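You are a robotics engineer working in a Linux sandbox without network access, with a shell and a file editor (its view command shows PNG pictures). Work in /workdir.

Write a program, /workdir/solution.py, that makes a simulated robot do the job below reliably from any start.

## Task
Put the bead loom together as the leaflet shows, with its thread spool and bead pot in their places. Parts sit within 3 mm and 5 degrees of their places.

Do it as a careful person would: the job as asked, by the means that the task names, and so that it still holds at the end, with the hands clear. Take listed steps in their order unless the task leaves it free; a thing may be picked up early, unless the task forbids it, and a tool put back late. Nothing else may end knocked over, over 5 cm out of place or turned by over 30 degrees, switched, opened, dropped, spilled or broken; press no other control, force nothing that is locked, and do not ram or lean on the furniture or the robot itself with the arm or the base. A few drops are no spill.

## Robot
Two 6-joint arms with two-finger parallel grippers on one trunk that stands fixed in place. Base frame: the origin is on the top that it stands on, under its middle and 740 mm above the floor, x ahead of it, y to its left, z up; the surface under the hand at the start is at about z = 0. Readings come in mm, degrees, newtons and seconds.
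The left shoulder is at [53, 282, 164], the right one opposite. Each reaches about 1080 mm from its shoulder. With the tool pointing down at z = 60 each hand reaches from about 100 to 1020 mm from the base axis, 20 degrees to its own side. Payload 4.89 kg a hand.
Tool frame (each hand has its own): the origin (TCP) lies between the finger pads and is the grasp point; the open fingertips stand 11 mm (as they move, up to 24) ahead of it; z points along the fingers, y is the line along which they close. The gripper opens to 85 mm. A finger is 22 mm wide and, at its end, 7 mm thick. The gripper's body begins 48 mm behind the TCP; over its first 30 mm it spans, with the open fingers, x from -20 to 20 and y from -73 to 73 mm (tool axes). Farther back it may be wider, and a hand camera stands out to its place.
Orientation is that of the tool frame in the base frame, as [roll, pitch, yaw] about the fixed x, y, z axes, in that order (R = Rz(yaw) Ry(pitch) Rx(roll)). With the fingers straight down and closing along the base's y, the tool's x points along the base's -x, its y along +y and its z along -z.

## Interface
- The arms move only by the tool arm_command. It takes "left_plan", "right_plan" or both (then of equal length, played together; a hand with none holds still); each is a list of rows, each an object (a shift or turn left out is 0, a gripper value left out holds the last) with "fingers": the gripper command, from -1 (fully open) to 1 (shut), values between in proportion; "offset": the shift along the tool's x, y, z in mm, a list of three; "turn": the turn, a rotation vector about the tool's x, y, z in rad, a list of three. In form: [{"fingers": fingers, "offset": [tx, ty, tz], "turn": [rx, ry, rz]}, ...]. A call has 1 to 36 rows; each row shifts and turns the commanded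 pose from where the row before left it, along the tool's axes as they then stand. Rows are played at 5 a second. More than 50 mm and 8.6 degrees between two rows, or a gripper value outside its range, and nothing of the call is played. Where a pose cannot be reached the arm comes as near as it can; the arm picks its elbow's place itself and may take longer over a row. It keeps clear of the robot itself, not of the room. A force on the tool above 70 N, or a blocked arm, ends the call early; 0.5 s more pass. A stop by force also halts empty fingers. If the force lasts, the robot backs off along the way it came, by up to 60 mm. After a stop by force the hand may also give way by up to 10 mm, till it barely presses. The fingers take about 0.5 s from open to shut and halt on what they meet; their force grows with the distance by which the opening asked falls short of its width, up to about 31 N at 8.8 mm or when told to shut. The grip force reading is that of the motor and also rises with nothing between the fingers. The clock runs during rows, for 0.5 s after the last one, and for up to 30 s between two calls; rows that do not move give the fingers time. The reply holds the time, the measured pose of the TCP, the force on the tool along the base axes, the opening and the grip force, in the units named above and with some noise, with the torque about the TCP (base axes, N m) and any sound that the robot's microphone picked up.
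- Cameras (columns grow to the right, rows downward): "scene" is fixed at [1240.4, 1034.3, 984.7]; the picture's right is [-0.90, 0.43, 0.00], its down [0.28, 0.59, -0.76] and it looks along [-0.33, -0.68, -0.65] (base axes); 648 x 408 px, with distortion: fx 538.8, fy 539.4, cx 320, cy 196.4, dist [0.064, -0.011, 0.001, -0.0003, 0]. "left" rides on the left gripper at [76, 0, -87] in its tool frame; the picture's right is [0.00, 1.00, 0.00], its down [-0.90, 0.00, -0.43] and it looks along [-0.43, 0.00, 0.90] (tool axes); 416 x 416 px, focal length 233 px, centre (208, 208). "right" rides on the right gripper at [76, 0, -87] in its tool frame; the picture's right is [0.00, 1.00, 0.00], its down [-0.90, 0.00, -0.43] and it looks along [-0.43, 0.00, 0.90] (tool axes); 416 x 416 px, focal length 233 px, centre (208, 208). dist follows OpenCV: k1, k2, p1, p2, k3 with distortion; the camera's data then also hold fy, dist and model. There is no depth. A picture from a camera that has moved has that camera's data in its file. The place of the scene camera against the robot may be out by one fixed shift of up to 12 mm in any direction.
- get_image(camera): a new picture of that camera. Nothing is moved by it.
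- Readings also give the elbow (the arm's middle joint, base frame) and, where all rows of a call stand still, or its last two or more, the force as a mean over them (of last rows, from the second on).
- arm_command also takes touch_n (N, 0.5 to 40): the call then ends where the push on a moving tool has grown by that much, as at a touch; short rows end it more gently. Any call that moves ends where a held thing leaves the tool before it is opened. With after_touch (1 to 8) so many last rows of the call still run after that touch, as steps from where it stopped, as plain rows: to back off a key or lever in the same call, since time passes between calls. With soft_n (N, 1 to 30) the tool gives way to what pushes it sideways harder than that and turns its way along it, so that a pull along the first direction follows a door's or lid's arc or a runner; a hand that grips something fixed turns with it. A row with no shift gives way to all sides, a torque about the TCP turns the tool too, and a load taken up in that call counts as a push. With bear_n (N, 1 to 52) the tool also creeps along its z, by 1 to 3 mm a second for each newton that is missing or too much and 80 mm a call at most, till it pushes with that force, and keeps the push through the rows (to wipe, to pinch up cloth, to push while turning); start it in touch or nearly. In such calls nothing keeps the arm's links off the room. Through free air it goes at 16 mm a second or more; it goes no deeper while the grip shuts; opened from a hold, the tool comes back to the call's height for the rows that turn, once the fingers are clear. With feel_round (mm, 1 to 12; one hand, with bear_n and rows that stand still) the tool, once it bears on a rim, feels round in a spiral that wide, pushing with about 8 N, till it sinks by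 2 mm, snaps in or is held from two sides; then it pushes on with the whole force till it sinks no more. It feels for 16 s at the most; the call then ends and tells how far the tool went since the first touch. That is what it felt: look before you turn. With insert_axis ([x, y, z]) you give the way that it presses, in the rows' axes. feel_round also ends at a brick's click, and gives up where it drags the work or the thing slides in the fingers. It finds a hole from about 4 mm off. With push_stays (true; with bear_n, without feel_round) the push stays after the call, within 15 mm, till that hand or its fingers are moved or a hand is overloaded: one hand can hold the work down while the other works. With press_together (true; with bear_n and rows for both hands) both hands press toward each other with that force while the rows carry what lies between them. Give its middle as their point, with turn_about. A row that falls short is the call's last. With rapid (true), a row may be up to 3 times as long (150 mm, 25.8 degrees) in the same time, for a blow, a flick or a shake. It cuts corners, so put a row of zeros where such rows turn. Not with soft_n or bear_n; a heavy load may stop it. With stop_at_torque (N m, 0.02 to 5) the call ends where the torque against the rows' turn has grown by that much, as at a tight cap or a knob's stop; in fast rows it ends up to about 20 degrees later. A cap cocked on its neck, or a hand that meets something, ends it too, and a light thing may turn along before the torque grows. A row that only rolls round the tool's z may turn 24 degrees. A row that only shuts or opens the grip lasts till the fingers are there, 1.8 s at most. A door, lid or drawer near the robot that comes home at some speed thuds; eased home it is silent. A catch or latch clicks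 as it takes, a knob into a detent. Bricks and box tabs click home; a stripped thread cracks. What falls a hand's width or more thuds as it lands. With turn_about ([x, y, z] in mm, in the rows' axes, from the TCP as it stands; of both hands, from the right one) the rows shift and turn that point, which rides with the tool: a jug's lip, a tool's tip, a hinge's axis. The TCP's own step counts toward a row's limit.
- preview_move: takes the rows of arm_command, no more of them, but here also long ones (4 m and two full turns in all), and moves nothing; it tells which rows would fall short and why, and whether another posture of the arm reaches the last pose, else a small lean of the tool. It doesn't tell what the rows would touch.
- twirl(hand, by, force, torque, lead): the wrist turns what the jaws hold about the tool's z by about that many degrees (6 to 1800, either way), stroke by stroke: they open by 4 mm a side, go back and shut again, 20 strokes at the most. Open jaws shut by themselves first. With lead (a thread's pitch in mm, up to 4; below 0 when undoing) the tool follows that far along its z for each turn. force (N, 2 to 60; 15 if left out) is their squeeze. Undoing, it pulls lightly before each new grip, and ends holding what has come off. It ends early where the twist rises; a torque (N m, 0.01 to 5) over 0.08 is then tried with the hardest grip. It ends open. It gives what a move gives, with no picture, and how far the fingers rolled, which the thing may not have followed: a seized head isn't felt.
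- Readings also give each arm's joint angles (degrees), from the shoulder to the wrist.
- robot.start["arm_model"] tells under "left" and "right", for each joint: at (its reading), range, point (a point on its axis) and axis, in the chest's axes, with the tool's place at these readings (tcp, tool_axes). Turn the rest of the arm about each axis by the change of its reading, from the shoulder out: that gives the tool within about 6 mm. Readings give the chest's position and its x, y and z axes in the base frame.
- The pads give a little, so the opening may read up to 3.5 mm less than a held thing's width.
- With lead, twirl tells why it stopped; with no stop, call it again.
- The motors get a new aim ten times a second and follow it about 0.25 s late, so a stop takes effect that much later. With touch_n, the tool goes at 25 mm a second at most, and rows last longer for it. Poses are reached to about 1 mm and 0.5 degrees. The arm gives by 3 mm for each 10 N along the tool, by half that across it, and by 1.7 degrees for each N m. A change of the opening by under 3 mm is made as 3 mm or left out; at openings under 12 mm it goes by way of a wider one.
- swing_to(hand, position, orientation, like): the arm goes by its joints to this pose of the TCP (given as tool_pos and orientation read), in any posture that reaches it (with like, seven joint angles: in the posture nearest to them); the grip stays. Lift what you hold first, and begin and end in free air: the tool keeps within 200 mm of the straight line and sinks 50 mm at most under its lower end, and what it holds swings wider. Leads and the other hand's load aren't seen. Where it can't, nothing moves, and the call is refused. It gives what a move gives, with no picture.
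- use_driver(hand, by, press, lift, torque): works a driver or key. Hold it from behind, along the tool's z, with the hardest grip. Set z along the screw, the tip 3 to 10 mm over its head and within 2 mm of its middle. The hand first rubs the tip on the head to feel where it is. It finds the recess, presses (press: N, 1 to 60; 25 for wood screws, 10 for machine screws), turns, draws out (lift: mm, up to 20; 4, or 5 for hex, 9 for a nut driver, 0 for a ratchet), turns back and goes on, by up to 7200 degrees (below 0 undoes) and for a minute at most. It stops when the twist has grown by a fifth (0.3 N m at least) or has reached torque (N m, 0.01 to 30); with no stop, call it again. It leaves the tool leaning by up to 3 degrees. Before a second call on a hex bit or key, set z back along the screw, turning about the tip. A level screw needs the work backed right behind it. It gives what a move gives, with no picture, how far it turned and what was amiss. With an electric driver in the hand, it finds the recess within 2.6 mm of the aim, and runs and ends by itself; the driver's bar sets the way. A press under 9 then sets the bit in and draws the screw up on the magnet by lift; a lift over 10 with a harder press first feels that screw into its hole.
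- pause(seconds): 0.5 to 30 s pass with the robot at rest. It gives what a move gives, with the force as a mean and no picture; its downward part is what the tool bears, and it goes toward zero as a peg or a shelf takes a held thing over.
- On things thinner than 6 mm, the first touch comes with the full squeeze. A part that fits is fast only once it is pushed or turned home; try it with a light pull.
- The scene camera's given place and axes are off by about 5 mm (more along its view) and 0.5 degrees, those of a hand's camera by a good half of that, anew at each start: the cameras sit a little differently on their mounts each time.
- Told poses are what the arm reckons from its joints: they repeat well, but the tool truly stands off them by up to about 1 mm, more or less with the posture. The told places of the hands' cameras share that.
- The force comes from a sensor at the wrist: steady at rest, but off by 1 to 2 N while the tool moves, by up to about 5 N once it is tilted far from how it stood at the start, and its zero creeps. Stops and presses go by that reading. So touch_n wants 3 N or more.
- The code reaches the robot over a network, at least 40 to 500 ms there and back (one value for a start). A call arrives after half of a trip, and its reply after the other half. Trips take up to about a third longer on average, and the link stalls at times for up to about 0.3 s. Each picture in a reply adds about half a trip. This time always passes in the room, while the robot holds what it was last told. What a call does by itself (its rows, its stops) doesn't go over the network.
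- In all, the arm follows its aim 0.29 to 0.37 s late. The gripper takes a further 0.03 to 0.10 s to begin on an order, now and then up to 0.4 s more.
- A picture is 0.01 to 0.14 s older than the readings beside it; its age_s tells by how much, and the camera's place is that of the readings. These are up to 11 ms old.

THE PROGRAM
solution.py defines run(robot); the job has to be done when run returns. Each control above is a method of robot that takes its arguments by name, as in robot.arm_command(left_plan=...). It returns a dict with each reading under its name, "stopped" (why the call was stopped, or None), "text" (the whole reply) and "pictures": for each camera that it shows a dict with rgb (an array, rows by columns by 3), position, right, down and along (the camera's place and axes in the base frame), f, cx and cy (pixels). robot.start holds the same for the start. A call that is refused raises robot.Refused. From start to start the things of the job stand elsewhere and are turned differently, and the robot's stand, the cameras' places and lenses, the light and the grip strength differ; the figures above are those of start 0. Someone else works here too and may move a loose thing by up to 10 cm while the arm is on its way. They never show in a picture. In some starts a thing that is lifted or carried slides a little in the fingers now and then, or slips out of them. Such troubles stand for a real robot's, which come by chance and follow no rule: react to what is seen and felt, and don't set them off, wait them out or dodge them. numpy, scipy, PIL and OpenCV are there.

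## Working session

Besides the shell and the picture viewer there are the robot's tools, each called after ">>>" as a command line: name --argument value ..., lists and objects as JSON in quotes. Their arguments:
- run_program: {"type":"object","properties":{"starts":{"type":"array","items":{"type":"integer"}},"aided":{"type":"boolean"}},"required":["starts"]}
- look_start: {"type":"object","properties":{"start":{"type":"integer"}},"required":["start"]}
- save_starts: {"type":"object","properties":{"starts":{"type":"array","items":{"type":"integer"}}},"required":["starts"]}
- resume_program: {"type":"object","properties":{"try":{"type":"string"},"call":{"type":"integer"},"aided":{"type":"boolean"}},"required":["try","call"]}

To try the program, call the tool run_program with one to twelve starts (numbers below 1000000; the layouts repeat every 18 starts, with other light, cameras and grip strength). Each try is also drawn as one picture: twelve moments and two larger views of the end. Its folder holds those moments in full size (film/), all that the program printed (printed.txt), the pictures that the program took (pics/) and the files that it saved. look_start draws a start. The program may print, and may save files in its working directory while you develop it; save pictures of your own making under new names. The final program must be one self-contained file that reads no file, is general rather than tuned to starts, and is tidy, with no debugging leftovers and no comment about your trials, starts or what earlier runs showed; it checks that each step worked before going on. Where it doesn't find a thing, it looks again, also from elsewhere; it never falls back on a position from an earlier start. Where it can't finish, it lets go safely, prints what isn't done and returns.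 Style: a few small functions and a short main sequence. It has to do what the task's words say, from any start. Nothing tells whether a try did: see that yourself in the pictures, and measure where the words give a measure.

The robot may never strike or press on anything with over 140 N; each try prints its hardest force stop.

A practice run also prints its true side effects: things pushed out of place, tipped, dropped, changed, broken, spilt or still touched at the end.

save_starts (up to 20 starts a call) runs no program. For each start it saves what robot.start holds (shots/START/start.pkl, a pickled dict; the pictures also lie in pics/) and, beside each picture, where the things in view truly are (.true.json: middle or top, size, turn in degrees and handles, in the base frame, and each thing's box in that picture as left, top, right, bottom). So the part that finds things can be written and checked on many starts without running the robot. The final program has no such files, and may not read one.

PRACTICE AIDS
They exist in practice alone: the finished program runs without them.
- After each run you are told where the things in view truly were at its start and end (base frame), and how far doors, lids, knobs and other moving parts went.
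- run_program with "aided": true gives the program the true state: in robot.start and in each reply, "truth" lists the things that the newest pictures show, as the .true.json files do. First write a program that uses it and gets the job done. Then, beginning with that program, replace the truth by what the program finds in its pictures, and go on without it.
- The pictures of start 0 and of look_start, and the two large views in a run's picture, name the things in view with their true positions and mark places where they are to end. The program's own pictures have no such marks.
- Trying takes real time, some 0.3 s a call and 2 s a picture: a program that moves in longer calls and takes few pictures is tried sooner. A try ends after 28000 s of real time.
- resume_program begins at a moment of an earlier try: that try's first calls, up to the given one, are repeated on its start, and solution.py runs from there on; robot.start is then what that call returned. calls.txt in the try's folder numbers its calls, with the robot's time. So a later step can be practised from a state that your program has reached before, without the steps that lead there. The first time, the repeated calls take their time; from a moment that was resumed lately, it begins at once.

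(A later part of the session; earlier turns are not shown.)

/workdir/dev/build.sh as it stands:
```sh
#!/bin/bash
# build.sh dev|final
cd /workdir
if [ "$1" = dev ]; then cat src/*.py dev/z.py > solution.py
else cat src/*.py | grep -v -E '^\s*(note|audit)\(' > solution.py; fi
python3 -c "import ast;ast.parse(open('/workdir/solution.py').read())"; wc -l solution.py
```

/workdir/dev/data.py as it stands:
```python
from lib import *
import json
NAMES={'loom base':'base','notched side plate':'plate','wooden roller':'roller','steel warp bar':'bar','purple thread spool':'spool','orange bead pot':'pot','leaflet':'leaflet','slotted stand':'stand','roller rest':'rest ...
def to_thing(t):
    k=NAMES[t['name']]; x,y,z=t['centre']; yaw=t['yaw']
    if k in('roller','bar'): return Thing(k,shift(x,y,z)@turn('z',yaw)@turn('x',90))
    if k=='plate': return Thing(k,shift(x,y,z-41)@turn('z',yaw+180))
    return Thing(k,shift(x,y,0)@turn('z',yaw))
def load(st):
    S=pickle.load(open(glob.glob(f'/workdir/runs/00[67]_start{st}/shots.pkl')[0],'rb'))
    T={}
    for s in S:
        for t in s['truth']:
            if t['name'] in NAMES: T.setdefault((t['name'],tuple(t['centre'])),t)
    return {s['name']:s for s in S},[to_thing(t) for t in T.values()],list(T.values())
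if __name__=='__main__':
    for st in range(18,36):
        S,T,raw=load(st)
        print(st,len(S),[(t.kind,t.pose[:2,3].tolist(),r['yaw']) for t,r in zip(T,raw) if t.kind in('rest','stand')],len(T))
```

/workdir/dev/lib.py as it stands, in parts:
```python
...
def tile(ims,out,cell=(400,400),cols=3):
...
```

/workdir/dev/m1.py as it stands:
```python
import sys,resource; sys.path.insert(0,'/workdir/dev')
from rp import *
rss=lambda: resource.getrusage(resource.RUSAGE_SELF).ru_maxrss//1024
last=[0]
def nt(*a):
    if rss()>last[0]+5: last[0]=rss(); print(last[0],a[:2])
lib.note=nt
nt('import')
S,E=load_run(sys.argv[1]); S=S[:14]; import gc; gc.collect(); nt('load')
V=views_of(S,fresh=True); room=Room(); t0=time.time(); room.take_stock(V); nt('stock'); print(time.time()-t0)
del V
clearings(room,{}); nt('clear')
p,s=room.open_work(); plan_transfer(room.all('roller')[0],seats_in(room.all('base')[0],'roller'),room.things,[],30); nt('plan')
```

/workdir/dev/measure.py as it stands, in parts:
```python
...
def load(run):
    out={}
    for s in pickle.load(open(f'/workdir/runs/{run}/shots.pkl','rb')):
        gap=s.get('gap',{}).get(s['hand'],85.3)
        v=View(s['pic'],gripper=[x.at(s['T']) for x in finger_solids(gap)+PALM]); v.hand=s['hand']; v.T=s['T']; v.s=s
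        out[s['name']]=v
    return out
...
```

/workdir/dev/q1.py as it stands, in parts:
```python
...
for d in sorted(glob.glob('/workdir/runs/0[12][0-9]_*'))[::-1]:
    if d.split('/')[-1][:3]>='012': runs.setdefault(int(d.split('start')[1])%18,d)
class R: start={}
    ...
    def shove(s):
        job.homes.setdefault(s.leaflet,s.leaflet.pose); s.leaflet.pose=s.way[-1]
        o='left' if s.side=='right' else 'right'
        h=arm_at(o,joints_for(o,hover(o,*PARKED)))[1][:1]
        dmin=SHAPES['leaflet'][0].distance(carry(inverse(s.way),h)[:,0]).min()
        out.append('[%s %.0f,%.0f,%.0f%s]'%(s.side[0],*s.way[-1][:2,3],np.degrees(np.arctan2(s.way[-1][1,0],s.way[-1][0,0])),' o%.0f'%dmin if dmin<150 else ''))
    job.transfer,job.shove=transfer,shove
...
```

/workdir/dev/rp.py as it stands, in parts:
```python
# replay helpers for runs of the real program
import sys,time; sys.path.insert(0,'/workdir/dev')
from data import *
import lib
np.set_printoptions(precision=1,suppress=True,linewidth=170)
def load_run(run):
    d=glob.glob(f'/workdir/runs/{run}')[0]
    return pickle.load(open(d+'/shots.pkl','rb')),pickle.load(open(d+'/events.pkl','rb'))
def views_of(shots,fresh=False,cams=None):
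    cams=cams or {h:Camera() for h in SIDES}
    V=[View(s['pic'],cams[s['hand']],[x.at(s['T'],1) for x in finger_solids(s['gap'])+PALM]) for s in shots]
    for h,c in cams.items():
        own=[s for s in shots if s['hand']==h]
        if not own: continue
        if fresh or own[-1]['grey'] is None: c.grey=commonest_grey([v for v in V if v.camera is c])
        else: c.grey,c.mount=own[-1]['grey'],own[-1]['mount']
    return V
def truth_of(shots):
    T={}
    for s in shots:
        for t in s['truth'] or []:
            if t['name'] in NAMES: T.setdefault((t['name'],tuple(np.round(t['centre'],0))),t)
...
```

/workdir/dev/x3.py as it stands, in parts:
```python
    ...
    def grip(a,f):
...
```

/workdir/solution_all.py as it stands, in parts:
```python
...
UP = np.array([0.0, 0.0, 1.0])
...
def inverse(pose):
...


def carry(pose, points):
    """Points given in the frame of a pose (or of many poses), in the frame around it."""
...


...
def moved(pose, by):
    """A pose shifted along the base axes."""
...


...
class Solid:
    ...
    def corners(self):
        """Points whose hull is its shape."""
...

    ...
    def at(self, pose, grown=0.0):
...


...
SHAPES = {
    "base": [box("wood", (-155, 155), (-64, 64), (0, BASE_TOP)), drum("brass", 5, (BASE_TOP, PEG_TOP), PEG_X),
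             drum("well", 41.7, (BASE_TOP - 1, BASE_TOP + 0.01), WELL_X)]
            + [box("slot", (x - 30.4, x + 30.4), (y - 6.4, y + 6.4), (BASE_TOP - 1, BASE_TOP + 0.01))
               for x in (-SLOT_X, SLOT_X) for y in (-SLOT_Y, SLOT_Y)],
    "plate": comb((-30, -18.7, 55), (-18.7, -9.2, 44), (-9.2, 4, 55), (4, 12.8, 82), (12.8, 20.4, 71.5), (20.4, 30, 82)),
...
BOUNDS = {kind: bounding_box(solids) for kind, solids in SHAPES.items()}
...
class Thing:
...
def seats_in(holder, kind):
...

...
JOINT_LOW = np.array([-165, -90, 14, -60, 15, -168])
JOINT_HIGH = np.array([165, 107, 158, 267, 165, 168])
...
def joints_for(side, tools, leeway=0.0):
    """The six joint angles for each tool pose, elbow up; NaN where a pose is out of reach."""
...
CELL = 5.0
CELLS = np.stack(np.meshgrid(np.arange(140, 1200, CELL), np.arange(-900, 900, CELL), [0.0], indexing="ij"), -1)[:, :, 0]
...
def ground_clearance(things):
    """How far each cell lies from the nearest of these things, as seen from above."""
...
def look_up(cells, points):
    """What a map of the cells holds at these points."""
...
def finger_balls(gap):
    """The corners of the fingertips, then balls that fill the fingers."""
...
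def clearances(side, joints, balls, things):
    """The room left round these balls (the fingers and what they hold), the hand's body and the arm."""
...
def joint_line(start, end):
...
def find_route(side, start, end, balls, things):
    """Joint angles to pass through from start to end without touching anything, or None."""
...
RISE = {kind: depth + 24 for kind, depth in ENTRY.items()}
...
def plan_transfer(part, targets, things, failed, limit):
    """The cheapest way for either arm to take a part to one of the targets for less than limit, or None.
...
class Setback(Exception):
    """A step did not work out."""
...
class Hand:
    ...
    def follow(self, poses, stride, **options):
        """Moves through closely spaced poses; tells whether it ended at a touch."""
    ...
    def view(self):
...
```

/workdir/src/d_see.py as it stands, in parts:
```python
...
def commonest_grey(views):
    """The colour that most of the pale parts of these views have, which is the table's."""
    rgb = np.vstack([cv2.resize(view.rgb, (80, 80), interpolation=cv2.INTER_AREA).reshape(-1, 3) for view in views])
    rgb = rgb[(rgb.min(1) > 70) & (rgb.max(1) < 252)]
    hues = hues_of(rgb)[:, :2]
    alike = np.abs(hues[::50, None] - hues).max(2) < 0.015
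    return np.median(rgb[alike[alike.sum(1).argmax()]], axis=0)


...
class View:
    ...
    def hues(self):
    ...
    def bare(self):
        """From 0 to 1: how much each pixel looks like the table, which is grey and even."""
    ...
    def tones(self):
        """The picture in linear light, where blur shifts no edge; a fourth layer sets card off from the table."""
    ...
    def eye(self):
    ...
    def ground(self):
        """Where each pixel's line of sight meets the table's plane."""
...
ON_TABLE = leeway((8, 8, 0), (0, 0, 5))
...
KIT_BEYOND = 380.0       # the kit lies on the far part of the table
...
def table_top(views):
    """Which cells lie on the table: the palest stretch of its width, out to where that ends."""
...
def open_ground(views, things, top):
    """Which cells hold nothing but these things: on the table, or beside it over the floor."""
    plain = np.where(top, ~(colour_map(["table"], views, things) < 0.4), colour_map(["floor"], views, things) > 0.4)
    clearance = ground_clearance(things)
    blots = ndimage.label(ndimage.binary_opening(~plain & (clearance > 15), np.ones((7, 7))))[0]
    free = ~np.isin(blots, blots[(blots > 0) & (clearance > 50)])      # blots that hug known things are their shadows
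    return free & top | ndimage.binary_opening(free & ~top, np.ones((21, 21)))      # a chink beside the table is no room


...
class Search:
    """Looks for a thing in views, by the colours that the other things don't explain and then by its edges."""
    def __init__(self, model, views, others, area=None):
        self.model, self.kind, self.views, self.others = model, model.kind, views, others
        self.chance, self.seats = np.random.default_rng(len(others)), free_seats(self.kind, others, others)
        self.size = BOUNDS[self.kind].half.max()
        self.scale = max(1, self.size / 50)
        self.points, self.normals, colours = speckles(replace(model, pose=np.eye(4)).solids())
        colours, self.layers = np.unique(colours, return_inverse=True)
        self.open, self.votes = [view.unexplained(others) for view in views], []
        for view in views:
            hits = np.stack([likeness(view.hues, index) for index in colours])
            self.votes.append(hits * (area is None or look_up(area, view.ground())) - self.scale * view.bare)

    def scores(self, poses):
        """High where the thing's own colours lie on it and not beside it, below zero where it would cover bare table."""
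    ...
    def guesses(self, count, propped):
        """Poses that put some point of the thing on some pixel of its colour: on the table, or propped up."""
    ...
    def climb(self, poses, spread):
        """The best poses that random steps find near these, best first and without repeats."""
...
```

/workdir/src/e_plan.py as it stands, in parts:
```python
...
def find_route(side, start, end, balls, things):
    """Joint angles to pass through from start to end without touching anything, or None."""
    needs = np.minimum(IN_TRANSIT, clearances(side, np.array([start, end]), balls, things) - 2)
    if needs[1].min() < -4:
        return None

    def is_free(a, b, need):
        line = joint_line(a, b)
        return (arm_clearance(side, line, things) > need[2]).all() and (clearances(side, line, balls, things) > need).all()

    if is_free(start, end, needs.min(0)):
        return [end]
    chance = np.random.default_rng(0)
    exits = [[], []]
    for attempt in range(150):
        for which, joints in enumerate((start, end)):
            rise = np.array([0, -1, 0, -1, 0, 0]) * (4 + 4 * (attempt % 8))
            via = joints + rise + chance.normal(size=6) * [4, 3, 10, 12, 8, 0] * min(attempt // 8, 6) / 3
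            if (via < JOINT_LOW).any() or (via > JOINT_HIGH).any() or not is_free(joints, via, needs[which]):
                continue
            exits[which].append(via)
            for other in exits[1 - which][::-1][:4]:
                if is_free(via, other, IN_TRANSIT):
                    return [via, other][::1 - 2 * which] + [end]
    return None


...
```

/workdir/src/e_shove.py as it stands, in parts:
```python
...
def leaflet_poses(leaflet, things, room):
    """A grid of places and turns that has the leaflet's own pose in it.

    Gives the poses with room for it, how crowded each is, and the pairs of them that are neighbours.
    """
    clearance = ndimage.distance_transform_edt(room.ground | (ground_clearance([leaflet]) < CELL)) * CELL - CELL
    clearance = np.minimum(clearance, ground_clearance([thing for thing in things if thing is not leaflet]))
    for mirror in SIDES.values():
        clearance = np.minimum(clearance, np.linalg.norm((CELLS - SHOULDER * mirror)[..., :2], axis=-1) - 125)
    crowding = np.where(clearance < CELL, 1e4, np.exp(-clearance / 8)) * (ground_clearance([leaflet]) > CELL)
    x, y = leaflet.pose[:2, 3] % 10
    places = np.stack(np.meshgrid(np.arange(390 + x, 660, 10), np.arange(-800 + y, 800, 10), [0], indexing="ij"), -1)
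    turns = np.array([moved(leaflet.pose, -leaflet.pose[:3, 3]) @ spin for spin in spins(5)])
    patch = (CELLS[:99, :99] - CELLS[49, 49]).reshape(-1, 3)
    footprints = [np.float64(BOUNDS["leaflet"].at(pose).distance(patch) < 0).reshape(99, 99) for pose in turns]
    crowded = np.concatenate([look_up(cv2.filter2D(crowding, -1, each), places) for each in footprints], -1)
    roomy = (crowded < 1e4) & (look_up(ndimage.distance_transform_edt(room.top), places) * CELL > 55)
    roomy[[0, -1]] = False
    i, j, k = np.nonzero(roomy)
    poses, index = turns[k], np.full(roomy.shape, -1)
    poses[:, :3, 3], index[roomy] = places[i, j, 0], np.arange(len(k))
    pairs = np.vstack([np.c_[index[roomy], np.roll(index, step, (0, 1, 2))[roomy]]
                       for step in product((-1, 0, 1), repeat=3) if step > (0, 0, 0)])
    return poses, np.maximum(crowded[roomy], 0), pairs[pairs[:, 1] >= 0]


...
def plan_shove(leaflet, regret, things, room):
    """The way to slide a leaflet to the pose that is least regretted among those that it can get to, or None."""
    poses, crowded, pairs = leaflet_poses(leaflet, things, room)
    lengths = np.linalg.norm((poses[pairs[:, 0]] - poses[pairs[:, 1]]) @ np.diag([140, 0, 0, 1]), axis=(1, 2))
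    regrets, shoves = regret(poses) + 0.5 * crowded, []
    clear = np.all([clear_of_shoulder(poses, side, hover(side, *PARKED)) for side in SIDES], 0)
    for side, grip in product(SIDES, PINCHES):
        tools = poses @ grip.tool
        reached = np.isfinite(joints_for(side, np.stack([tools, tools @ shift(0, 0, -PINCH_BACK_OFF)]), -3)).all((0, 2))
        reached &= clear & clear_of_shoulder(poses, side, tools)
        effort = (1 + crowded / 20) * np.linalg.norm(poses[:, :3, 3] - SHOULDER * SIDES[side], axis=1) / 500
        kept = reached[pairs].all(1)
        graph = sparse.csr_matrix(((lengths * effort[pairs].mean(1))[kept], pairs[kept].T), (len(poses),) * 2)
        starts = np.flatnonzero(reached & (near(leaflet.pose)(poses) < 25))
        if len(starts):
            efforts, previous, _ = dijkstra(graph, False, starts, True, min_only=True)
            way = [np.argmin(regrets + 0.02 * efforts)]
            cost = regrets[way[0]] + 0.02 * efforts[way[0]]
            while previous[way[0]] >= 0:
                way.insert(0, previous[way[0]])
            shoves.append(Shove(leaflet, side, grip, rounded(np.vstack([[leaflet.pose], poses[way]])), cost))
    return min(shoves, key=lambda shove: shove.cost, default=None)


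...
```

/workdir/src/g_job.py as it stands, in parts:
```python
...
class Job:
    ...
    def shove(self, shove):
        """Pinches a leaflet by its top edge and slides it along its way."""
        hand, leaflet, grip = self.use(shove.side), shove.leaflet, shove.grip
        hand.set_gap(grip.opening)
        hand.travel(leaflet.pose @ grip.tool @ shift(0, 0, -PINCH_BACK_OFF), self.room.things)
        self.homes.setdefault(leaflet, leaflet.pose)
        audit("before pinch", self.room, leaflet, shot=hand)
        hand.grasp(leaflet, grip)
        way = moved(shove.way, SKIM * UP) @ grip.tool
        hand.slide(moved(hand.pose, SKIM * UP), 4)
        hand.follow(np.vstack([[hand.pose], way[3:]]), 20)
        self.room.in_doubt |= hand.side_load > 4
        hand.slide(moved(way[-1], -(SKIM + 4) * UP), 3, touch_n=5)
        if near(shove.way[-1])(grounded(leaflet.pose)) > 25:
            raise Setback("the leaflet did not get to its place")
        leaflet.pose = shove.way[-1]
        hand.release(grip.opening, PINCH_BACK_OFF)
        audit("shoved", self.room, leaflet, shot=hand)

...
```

View /tmp/v1.png

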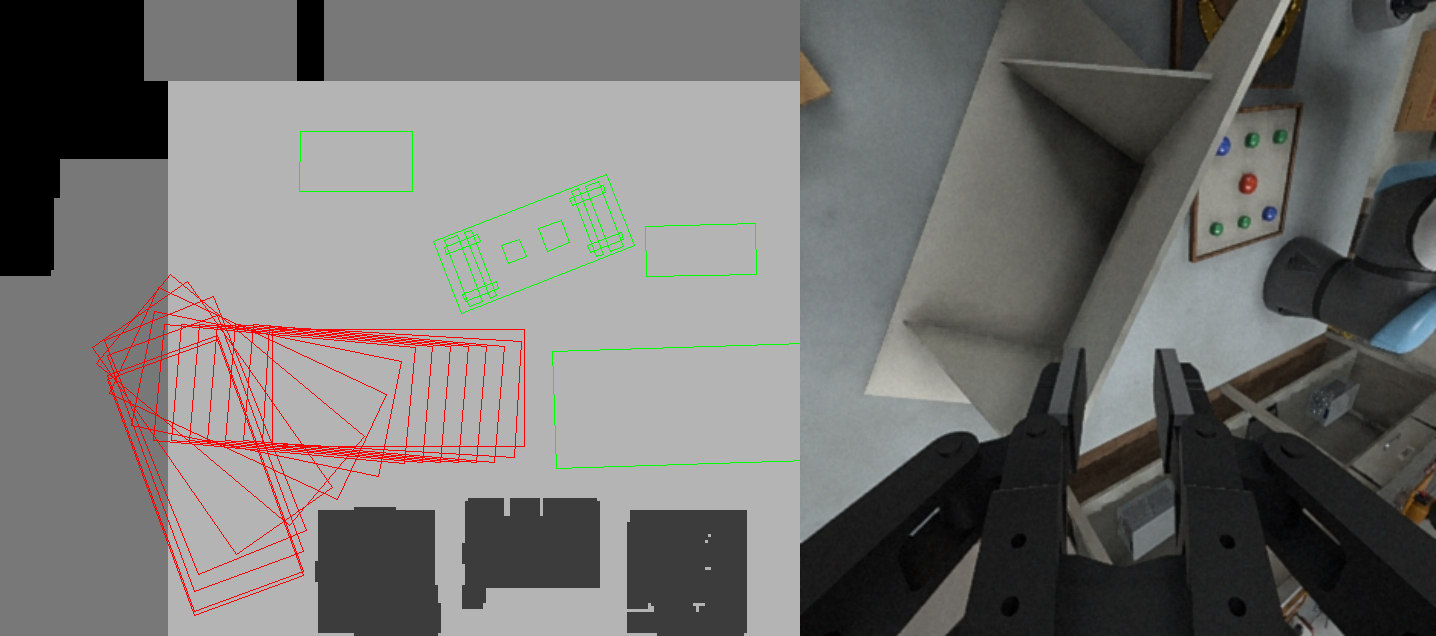

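```bash
cd /workdir; python3 - <<'E'
def sub(f,a,b):
    s=open(f).read(); assert s.count(a)==1,(f,a,s.count(a)); open(f,'w').write(s.replace(a,b))
sub('src/e_shove.py','np.exp(-clearance / 8))','np.exp(-clearance / 5))')
sub('src/e_shove.py','np.maximum(crowded[roomy], 0)','np.sqrt(np.abs(crowded[roomy]))')
sub('src/e_shove.py','regret(poses) + 0.5 * crowded','regret(poses) + 6 * crowded')
sub('src/e_shove.py','(1 + crowded / 20)','(1 + 6 * crowded)')
sub('src/g_job.py','''        hand.follow(np.vstack([[hand.pose], way[3:]]), 20)
        self.room.in_doubt |= hand.side_load > 4
''','''        if hand.follow(np.vstack([[hand.pose], way[3:]]), 20, touch_n=8):
            raise Setback("the leaflet met something on its way")
        self.room.in_doubt |= hand.side_load > 4
''')
sub('dev/q1.py',"        out.append('[%s %.0f,%.0f,%.0f%s]'","""        cl=np.minimum(ndimage.distance_transform_edt(room.ground|(ground_clearance([Thing('leaflet',job.homes[s.leaflet])])<5))*CELL-CELL,ground_clearance([t for t in room.things if t is not s.leaflet]))
        c=BOUNDS['leaflet'].corners()[[0,2,6,4,0]]; P=np.vstack([np.linspace(a,b_,40) for a,b_ in zip(c,c[1:])]); m=look_up(cl,carry(s.way,P)).min(1)
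        out.append('c%.0f/%.0f'%(m[4:-4].min() if len(m)>8 else 99,m[-1]))
        out.append('[%s %.0f,%.0f,%.0f%s]'""")
E
cat > dev/w2.py <<'E'
import sys; sys.path.insert(0,'/workdir/dev')
from rp import *
lib.note=lambda *a:None
S,E=load_run('023_start108')
e=[e for e in E if e['tag']=='before grip' and e['things'][e['which'][0]][0]=='spool'][0]
th=[Thing(*t) for t in e['things']]; sp=th[e['which'][0]]; others=[t for t in th if t is not sp]
tr=plan_transfer(sp,seats_in(th[0],'spool'),th,[],30); print(tr.side,tr.cost,[t[:3,2] for t in tr.tools])
a,b=[moved(t,RISE['spool']*UP) for t in tr.tools]
balls=np.vstack([finger_balls(32)]+[s.at(inverse(tr.grip.tool)).balls() for s in SHAPES['spool']])
ja,jb=joints_for(tr.side,a,12),joints_for(tr.side,b,6); print(ja,jb); print(clearances(tr.side,np.array([ja,jb]),balls,others))
print(clearances(tr.side,joint_line(ja,jb),balls,others).T)
for up in (4,8,12,16,24,32):
    via=ja+np.array([0,-1,0,-1,0,0])*up; via2=jb+np.array([0,-1,0,-1,0,0])*up
    print(up,clearances(tr.side,joint_line(ja,via),balls,others).min(0),clearances(tr.side,joint_line(jb,via2),balls,others).min(0),clearances(tr.side,joint_line(via,via2),balls,others).min(0))
t0=time.time(); print(find_route(tr.side,ja,jb,balls,others),time.time()-t0)
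E
export OMP_NUM_THREADS=1; (python3 dev/q1.py 'lay%2==0' > /tmp/q0.txt 2>&1 &) ; python3 dev/w2.py; timeout 560 python3 dev/q1.py 'lay%2==1' > /tmp/q1.txt 2>&1; cat /tmp/q0.txt /tmp/q1.txt
```

```text
right 1.881584742222246 [array([ 0.3,  0.1, -0.9]), array([ 0.1, -0.3, -0.9])]
[  9.7  74.2  15.2 108.8  85.6 167.8] [ 20.2  59.9  35.2  92.8 109.9 -83.2]
[[ 56.  133.8  61.2]
 [ 24.  153.8  83.1]]
[[ 56.   55.1  54.2  53.4  52.6  51.9  51.2  50.6  50.   49.5  49.1  48.7  48.4  34.3  31.7  29.5  27.8  26.6  25.6  24.7  24.3  24.3  24.1  24.2  24.5  24.6  25.1
   25.3  24.   23.   22.1  21.3  20.7  20.3  20.1  20.   19.7  19.7  19.9  20.3  20.9  21.2  18.6  16.8  15.8  15.7  16.   16.8  18.1  19.6  21.3  22.8  24. ]
 [133.8 133.4 133.1 132.8 132.6 132.4 132.3 132.2 132.2 132.3 132.4 132.6 132.8 133.1 133.4 133.6 133.8 134.  134.3 134.7 135.1 135.6 136.1 136.7 137.3 137.9 138.6
  138.7 138.8 139.  139.2 139.5 139.8 140.1 140.5 141.  141.5 142.  142.6 143.1 143.6 144.1 144.7 145.4 146.1 146.8 147.7 148.6 149.5 150.5 151.6 152.7 153.8]
 [ 61.2  62.7  64.3  65.9  67.5  69.1  70.7  72.3  74.   75.7 108.  108.  108.  108.  108.  108.  108.  108.  108.  108.  108.  108.  108.  108.  108.  108.  108.
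  108.  108.  108.  108.  108.  108.  108.  108.  108.  108.  108.  108.  108.  108.  108.  108.  108.  108.  108.  108.  108.  108.   87.3  85.8  84.5  83.1]]
4 [ 56.  133.8  61.2] [ 24.  153.8  83.1] [ 31.8 187.5  66.2]
8 [ 56.  133.8  61.2] [ 24.  153.8  83.1] [156.8 241.7 108. ]
12 [ 56.  133.8  61.2] [ 24.  153.8  83.1] [209.4 294.8 108. ]
16 [ 56.  133.8  61.2] [ 24.  153.8  83.1] [260.5 346.3 108. ]
24 [ 56.  133.8  61.2] [ 24.  153.8  83.1] [356.5 442.4 108. ]
32 [ 56.  133.8  61.2] [ 24.  153.8  83.1] [441.6 526.4 108. ]
[array([  9.7,  70.2,  15.2, 104.8,  85.6, 167.8]), array([ 20.2,  55.9,  35.2,  88.8, 109.9, -83.2]), array([ 20.2,  59.9,  35.2,  92.8, 109.9, -83.2])] 0.046506404876708984
0 08 plR0 plR0 plR1 c15/15 [r 411,-518,-2] plR4 spR2 poR2 roR2 c25/20 [l 403,504,-160] roL12 baL4 baL9 c25/85 [l 553,184,-90] c15/19 [r 551,-268,98]  [0, 0] 62s
Traceback (most recent call last):
  File "/workdir/dev/q1.py", line 12, in <module>
    E=pickle.load(open(d+'/events.pkl','rb')); e=[e for e in E if e['tag']=='survey' and len(e['things'])==15][0]
                  ~~~~^^^^^^^^^^^^^^^^^^^^^^
FileNotFoundError: [Errno 2] No such file or directory: '/workdir/runs/023_start110/events.pkl'
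1 09 plR0 plR0 plR2 c5/5 [r 631,-423,160] plR1 spR0 poL2 c30/25 [l 404,505,-160] roL1 roL9 baL4 baL5 c30/56 [l 554,185,-90] c5/10 [r 571,-303,85]  [0, 0] 51s
3 93 plR0 plR0 plR1 c15/5 [r 409,-524,176] plR4 spR0 poR2 roL3 roR6 baL4 c30/25 [l 404,505,-160] baL5 c25/85 [l 554,185,-90] c15/20 [r 549,-264,96]  [0, 0] 62s
5 95 plR0 plR1 plR3 c30/15 [l 403,605,20] plL5 spL0 poL0 roL1 roL5 baL4 baL8 c30/60 [l 553,285,-90]  [0] 49s
7 79 plR0 plR0 plR0 plR4 spR0 poR0 c30/20 [l 424,454,-160] roL1 roL7 baL5 baL7 c25/37 [l 554,134,-90]  [0] 53s
9 81 plR0 plR1 plR2 c35/20 [l 404,555,20] c5/6 [l 533,279,56] plR4 spR0 poR2 roL3 c4/5 [l 423,-471,-4 o133] roL6 baL4 baL5 c10/86 [r 563,-231,81] c35/34 [l 554,235,-90]  [0, 0] 62s
11 01 plR0 plR0 plR1 plR2 c13/10 [r 403,-573,1] spR1 poR0 roL3 c34/20 [l 423,455,-160] roL6 c25/85 [l 553,135,-90] baL4 c34/20 [l 423,455,-160] baR18 c25/85 [l 553,135,-90] c10/35 [r 533,-323,91]  [0, 0] 80s
13 03 plR0 plR0 plR1 plR4 spR2 c27/15 [l 403,554,20] poL1 roL1 roL11* roR4 baL4 baL6 c30/29 [l 553,234,-90]  [0] 65s
15 05 plR0 plR0 plR2 plR4 spR0 c27/25 [l 423,455,-160] poL0 roL4 roL15 baL5 c25/61 [l 553,135,-90] baL6  [0] 54s
17 07 plR1 c15/10 [r 404,-473,-2] plR4 plR5 c30/15 [l 405,554,20] plL6 spR1 poR1 roL2 roR2 baL4 baL9 c30/85 [l 555,234,-90] c15/44 [r 584,-233,93]  [0, 0] 64s
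```

```bash
cd /workdir; python3 - <<'E'
def sub(f,a,b):
    s=open(f).read(); assert s.count(a)==1,(f,a,s.count(a)); open(f,'w').write(s.replace(a,b))
sub('src/e_plan.py','''            if (via < JOINT_LOW).any() or (via > JOINT_HIGH).any() or not is_free(joints, via, needs[which]):
''','''            via = via.clip(JOINT_LOW, JOINT_HIGH)
            if not is_free(joints, via, needs[which]):
''')
sub('dev/q1.py',"    if d.split('/')[-1][:3]>='012':","    if d.split('/')[-1][:3]>='012' and os.path.exists(d+'/events.pkl'):")
E
cat > dev/w3.py <<'E'
import sys; sys.path.insert(0,'/workdir/dev')
from rp import *
ims=[]
for d in sorted(sum([glob.glob('/workdir/runs/'+a) for a in sys.argv[1:]],[])):
    if not os.path.exists(d+'/events.pkl'): continue
    s=[e for e in pickle.load(open(d+'/events.pkl','rb')) if e['tag']=='survey'][0]; th=[Thing(*t) for t in s['things']]
    im=np.dstack([np.uint8(s['ground']*120+s['top']*60)]*3).copy()
    def px(P): return np.int32(((P[:,:2]-CELLS[0,0,:2])/CELL)[:,::-1].round())
    for t in th: cv2.polylines(im,[cv2.convexHull(px(BOUNDS[t.kind].at(t.pose).corners()))],True,(0,255,0))
    im=im[::-1,::-1].copy(); cv2.putText(im,d[-3:],(3,15),0,.5,(0,255,255)); ims.append(im)
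tile(ims,'/tmp/v1.png',(362,214),4)
E
export OMP_NUM_THREADS=1; python3 dev/w3.py '023*' '020_start91'; grep "PLAN plate.*\[(" runs/023_start109/log.txt | sed 's/.*\[(/[(/'
```

```text
[('right', array([ 600.6, -413.1]))]
[('left', array([404.7, 504.6]))]
```

View /tmp/v1.png

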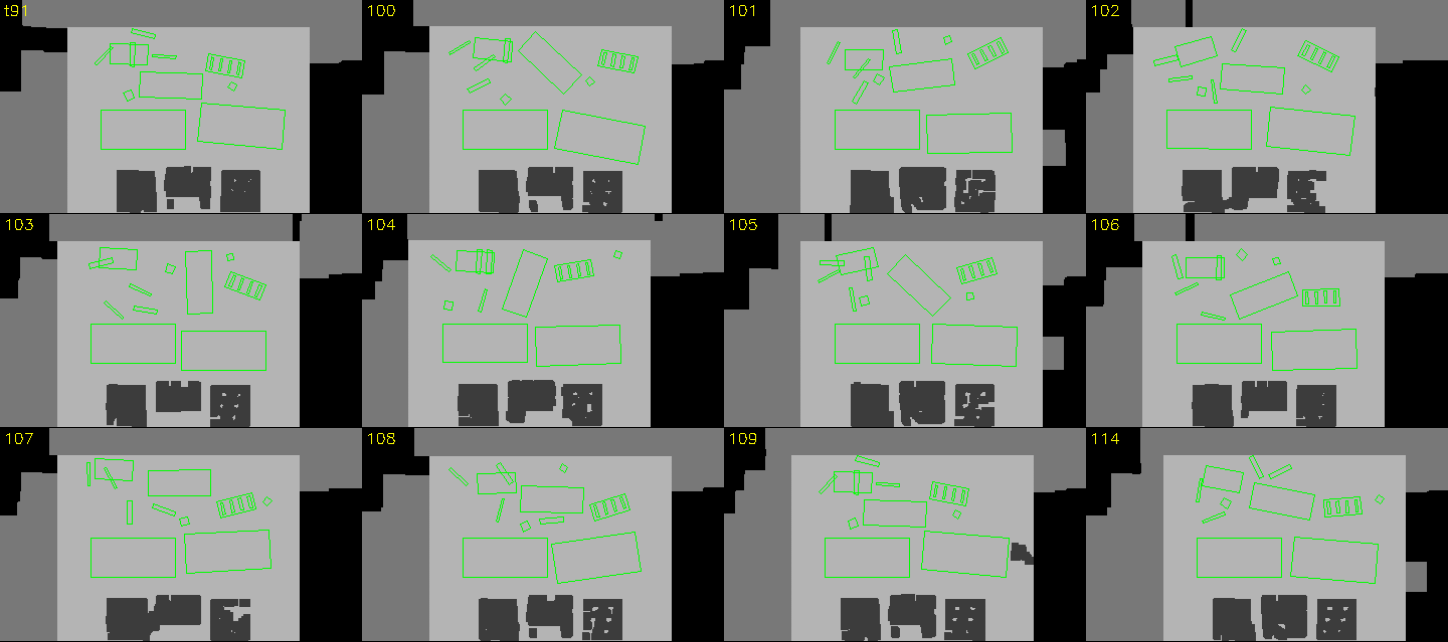

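```bash
cd /workdir; python3 - <<'E'
def sub(f,a,b):
    s=open(f).read(); assert s.count(a)==1,(f,a,s.count(a)); open(f,'w').write(s.replace(a,b))
sub('src/d_see.py','''    return free & top | ndimage.binary_opening(free & ~top, np.ones((21, 21)))      # a chink beside the table is no room
''','''    return np.any([ndimage.binary_opening(free & area, np.ones((21, 21))) for area in (top, ~top)], 0)      # chinks are no room
''')
E
cat > dev/m2.py <<'E'
import sys,resource,tracemalloc; sys.path.insert(0,'/workdir/dev')
from rp import *
lib.note=lambda *a:None
S,E=load_run(sys.argv[1]); S=S[:14]
tracemalloc.start()
def rep(t): c,p=tracemalloc.get_traced_memory(); print(t,c>>20,p>>20,flush=True); tracemalloc.reset_peak()
V=views_of(S,fresh=True); rep('views'); top=table_top(V); rep('top')
area=ndimage.binary_erosion(top,iterations=4)&(CELLS[...,0]>KIT_BEYOND)
se=Search(Thing('base',np.eye(4)),V,[],area); rep('search'); p=se.guesses(8000,False); rep('guess'); se.scores(p[:250]); rep('scores')
se.climb(p[:72],ON_TABLE); rep('climb')
print(V[0].hues.dtype,V[0].tones.dtype,V[0].bare.dtype,se.votes[0].dtype,V[0].ground().dtype)
E
OMP_NUM_THREADS=1 python3 dev/m2.py 023_start102
```

```text
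views 0 213
top 27 41
search 113 124
guess 114 182
scores 114 118
climb 114 146
float32 float32 float32 float64 float64
```

```bash
cd /workdir; python3 - <<'E'
def sub(f,a,b):
    s=open(f).read(); assert s.count(a)==1,(f,a,s.count(a)); open(f,'w').write(s.replace(a,b))
sub('src/d_see.py','hues[::50, None]','hues[::150, None]')
sub('src/d_see.py','''            self.votes.append(hits * (area is None or look_up(area, view.ground())) - self.scale * view.bare)
''','''            self.votes.append(np.float32(hits * (area is None or look_up(area, view.ground())) - self.scale * view.bare))
''')
E
export OMP_NUM_THREADS=1; (python3 dev/q1.py 'lay in(2,4,6,8)' > /tmp/q0.txt 2>&1 &) ; python3 dev/m1.py 023_start102;  timeout 400 python3 dev/q1.py 'lay in(10,12,14,16)' > /tmp/q1.txt 2>&1; cat /tmp/q0.txt /tmp/q1.txt; dev/build.sh dev
```

```text
87 ('import',)
126 ('load',)
249 ('    fit', 'base')
284 ('    fit', 'leaflet')
62.29639387130737
2 74 plR0 c9/5 [r 403,-471,-3] plR2 plR4 c18/15 [l 403,554,20] plR5 spR0 poL0 roL1 roL9 baL4 baL6 c30/85 [l 553,234,-90] c9/29 [r 573,-221,92]  [0, 0] 55s
4 76 plR0 plR3 plR3 c30/15 [l 404,554,20] c7/8 [l 566,289,56] plR5 spR1 poR0 roL2 c5/5 [l 416,-471,-4 o130] roL3 baL4 baL5 c10/15 [r 536,-261,106] c30/57 [l 554,234,-90]  [0, 0] 63s
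6 14 plR0 plR0 plR0 c10/5 [r 409,-570,-5] plR2 spR0 poR3 roR7 c30/20 [l 423,454,-160] roR16 baL4 c25/85 [l 553,134,-90] baL8 c10/44 [r 539,-340,85]  [0, 0] 43s
8 80 plR0 plR0 c30/15 [l 403,605,20] c18/9 [l 552,316,107] plR3 plR5 spR1 poL2 roL1 c24/50 [l 512,-184,87] roL6 baL4 baL6 c30/46 [l 553,285,-90]  [0, 0] 47s
10 00 plR0 plR0 plR8 c25/20 [l 404,504,-160] c2/2 [l 535,225,59] plR3 spR1 poR0 roL4 c6/15 [r 405,-525,-1] roL3 baL3 c25/85 [l 554,184,-90] baL8 c15/34 [r 515,-285,79]  [0, 0] 61s
12 02 plR0 plR0 plR3 c30/15 [l 405,605,20] c5/0 [l 575,371,44] plR4 spR0 poL1 roL2 c1/71 [l 545,-219,84] roL3 baL4 baL4 c30/75 [l 555,285,-90]  [0, 0] 43s
14 04 plR0 c30/15 [l 406,605,20] plL3 plL5 c17/9 [l 523,304,107] plR4 spR1 poL0 roL1 c15/10 [r 413,-416,-3] roL2 baL4 baL4 c10/65 [r 543,-176,92] c30/34 [l 556,285,-90]  [0, 0] 51s
16 06 plR0 plR1 plR1 c23/15 [l 403,554,20] c2/3 [l 551,284,57] plR1 spR1 c1/10 [l 431,-466,-3 o136] poL1 roL1 roL2 baL4 baL4 c5/50 [r 521,-236,92] c30/27 [l 553,234,-90]  [0, 0] 41s
1793 solution.py
```

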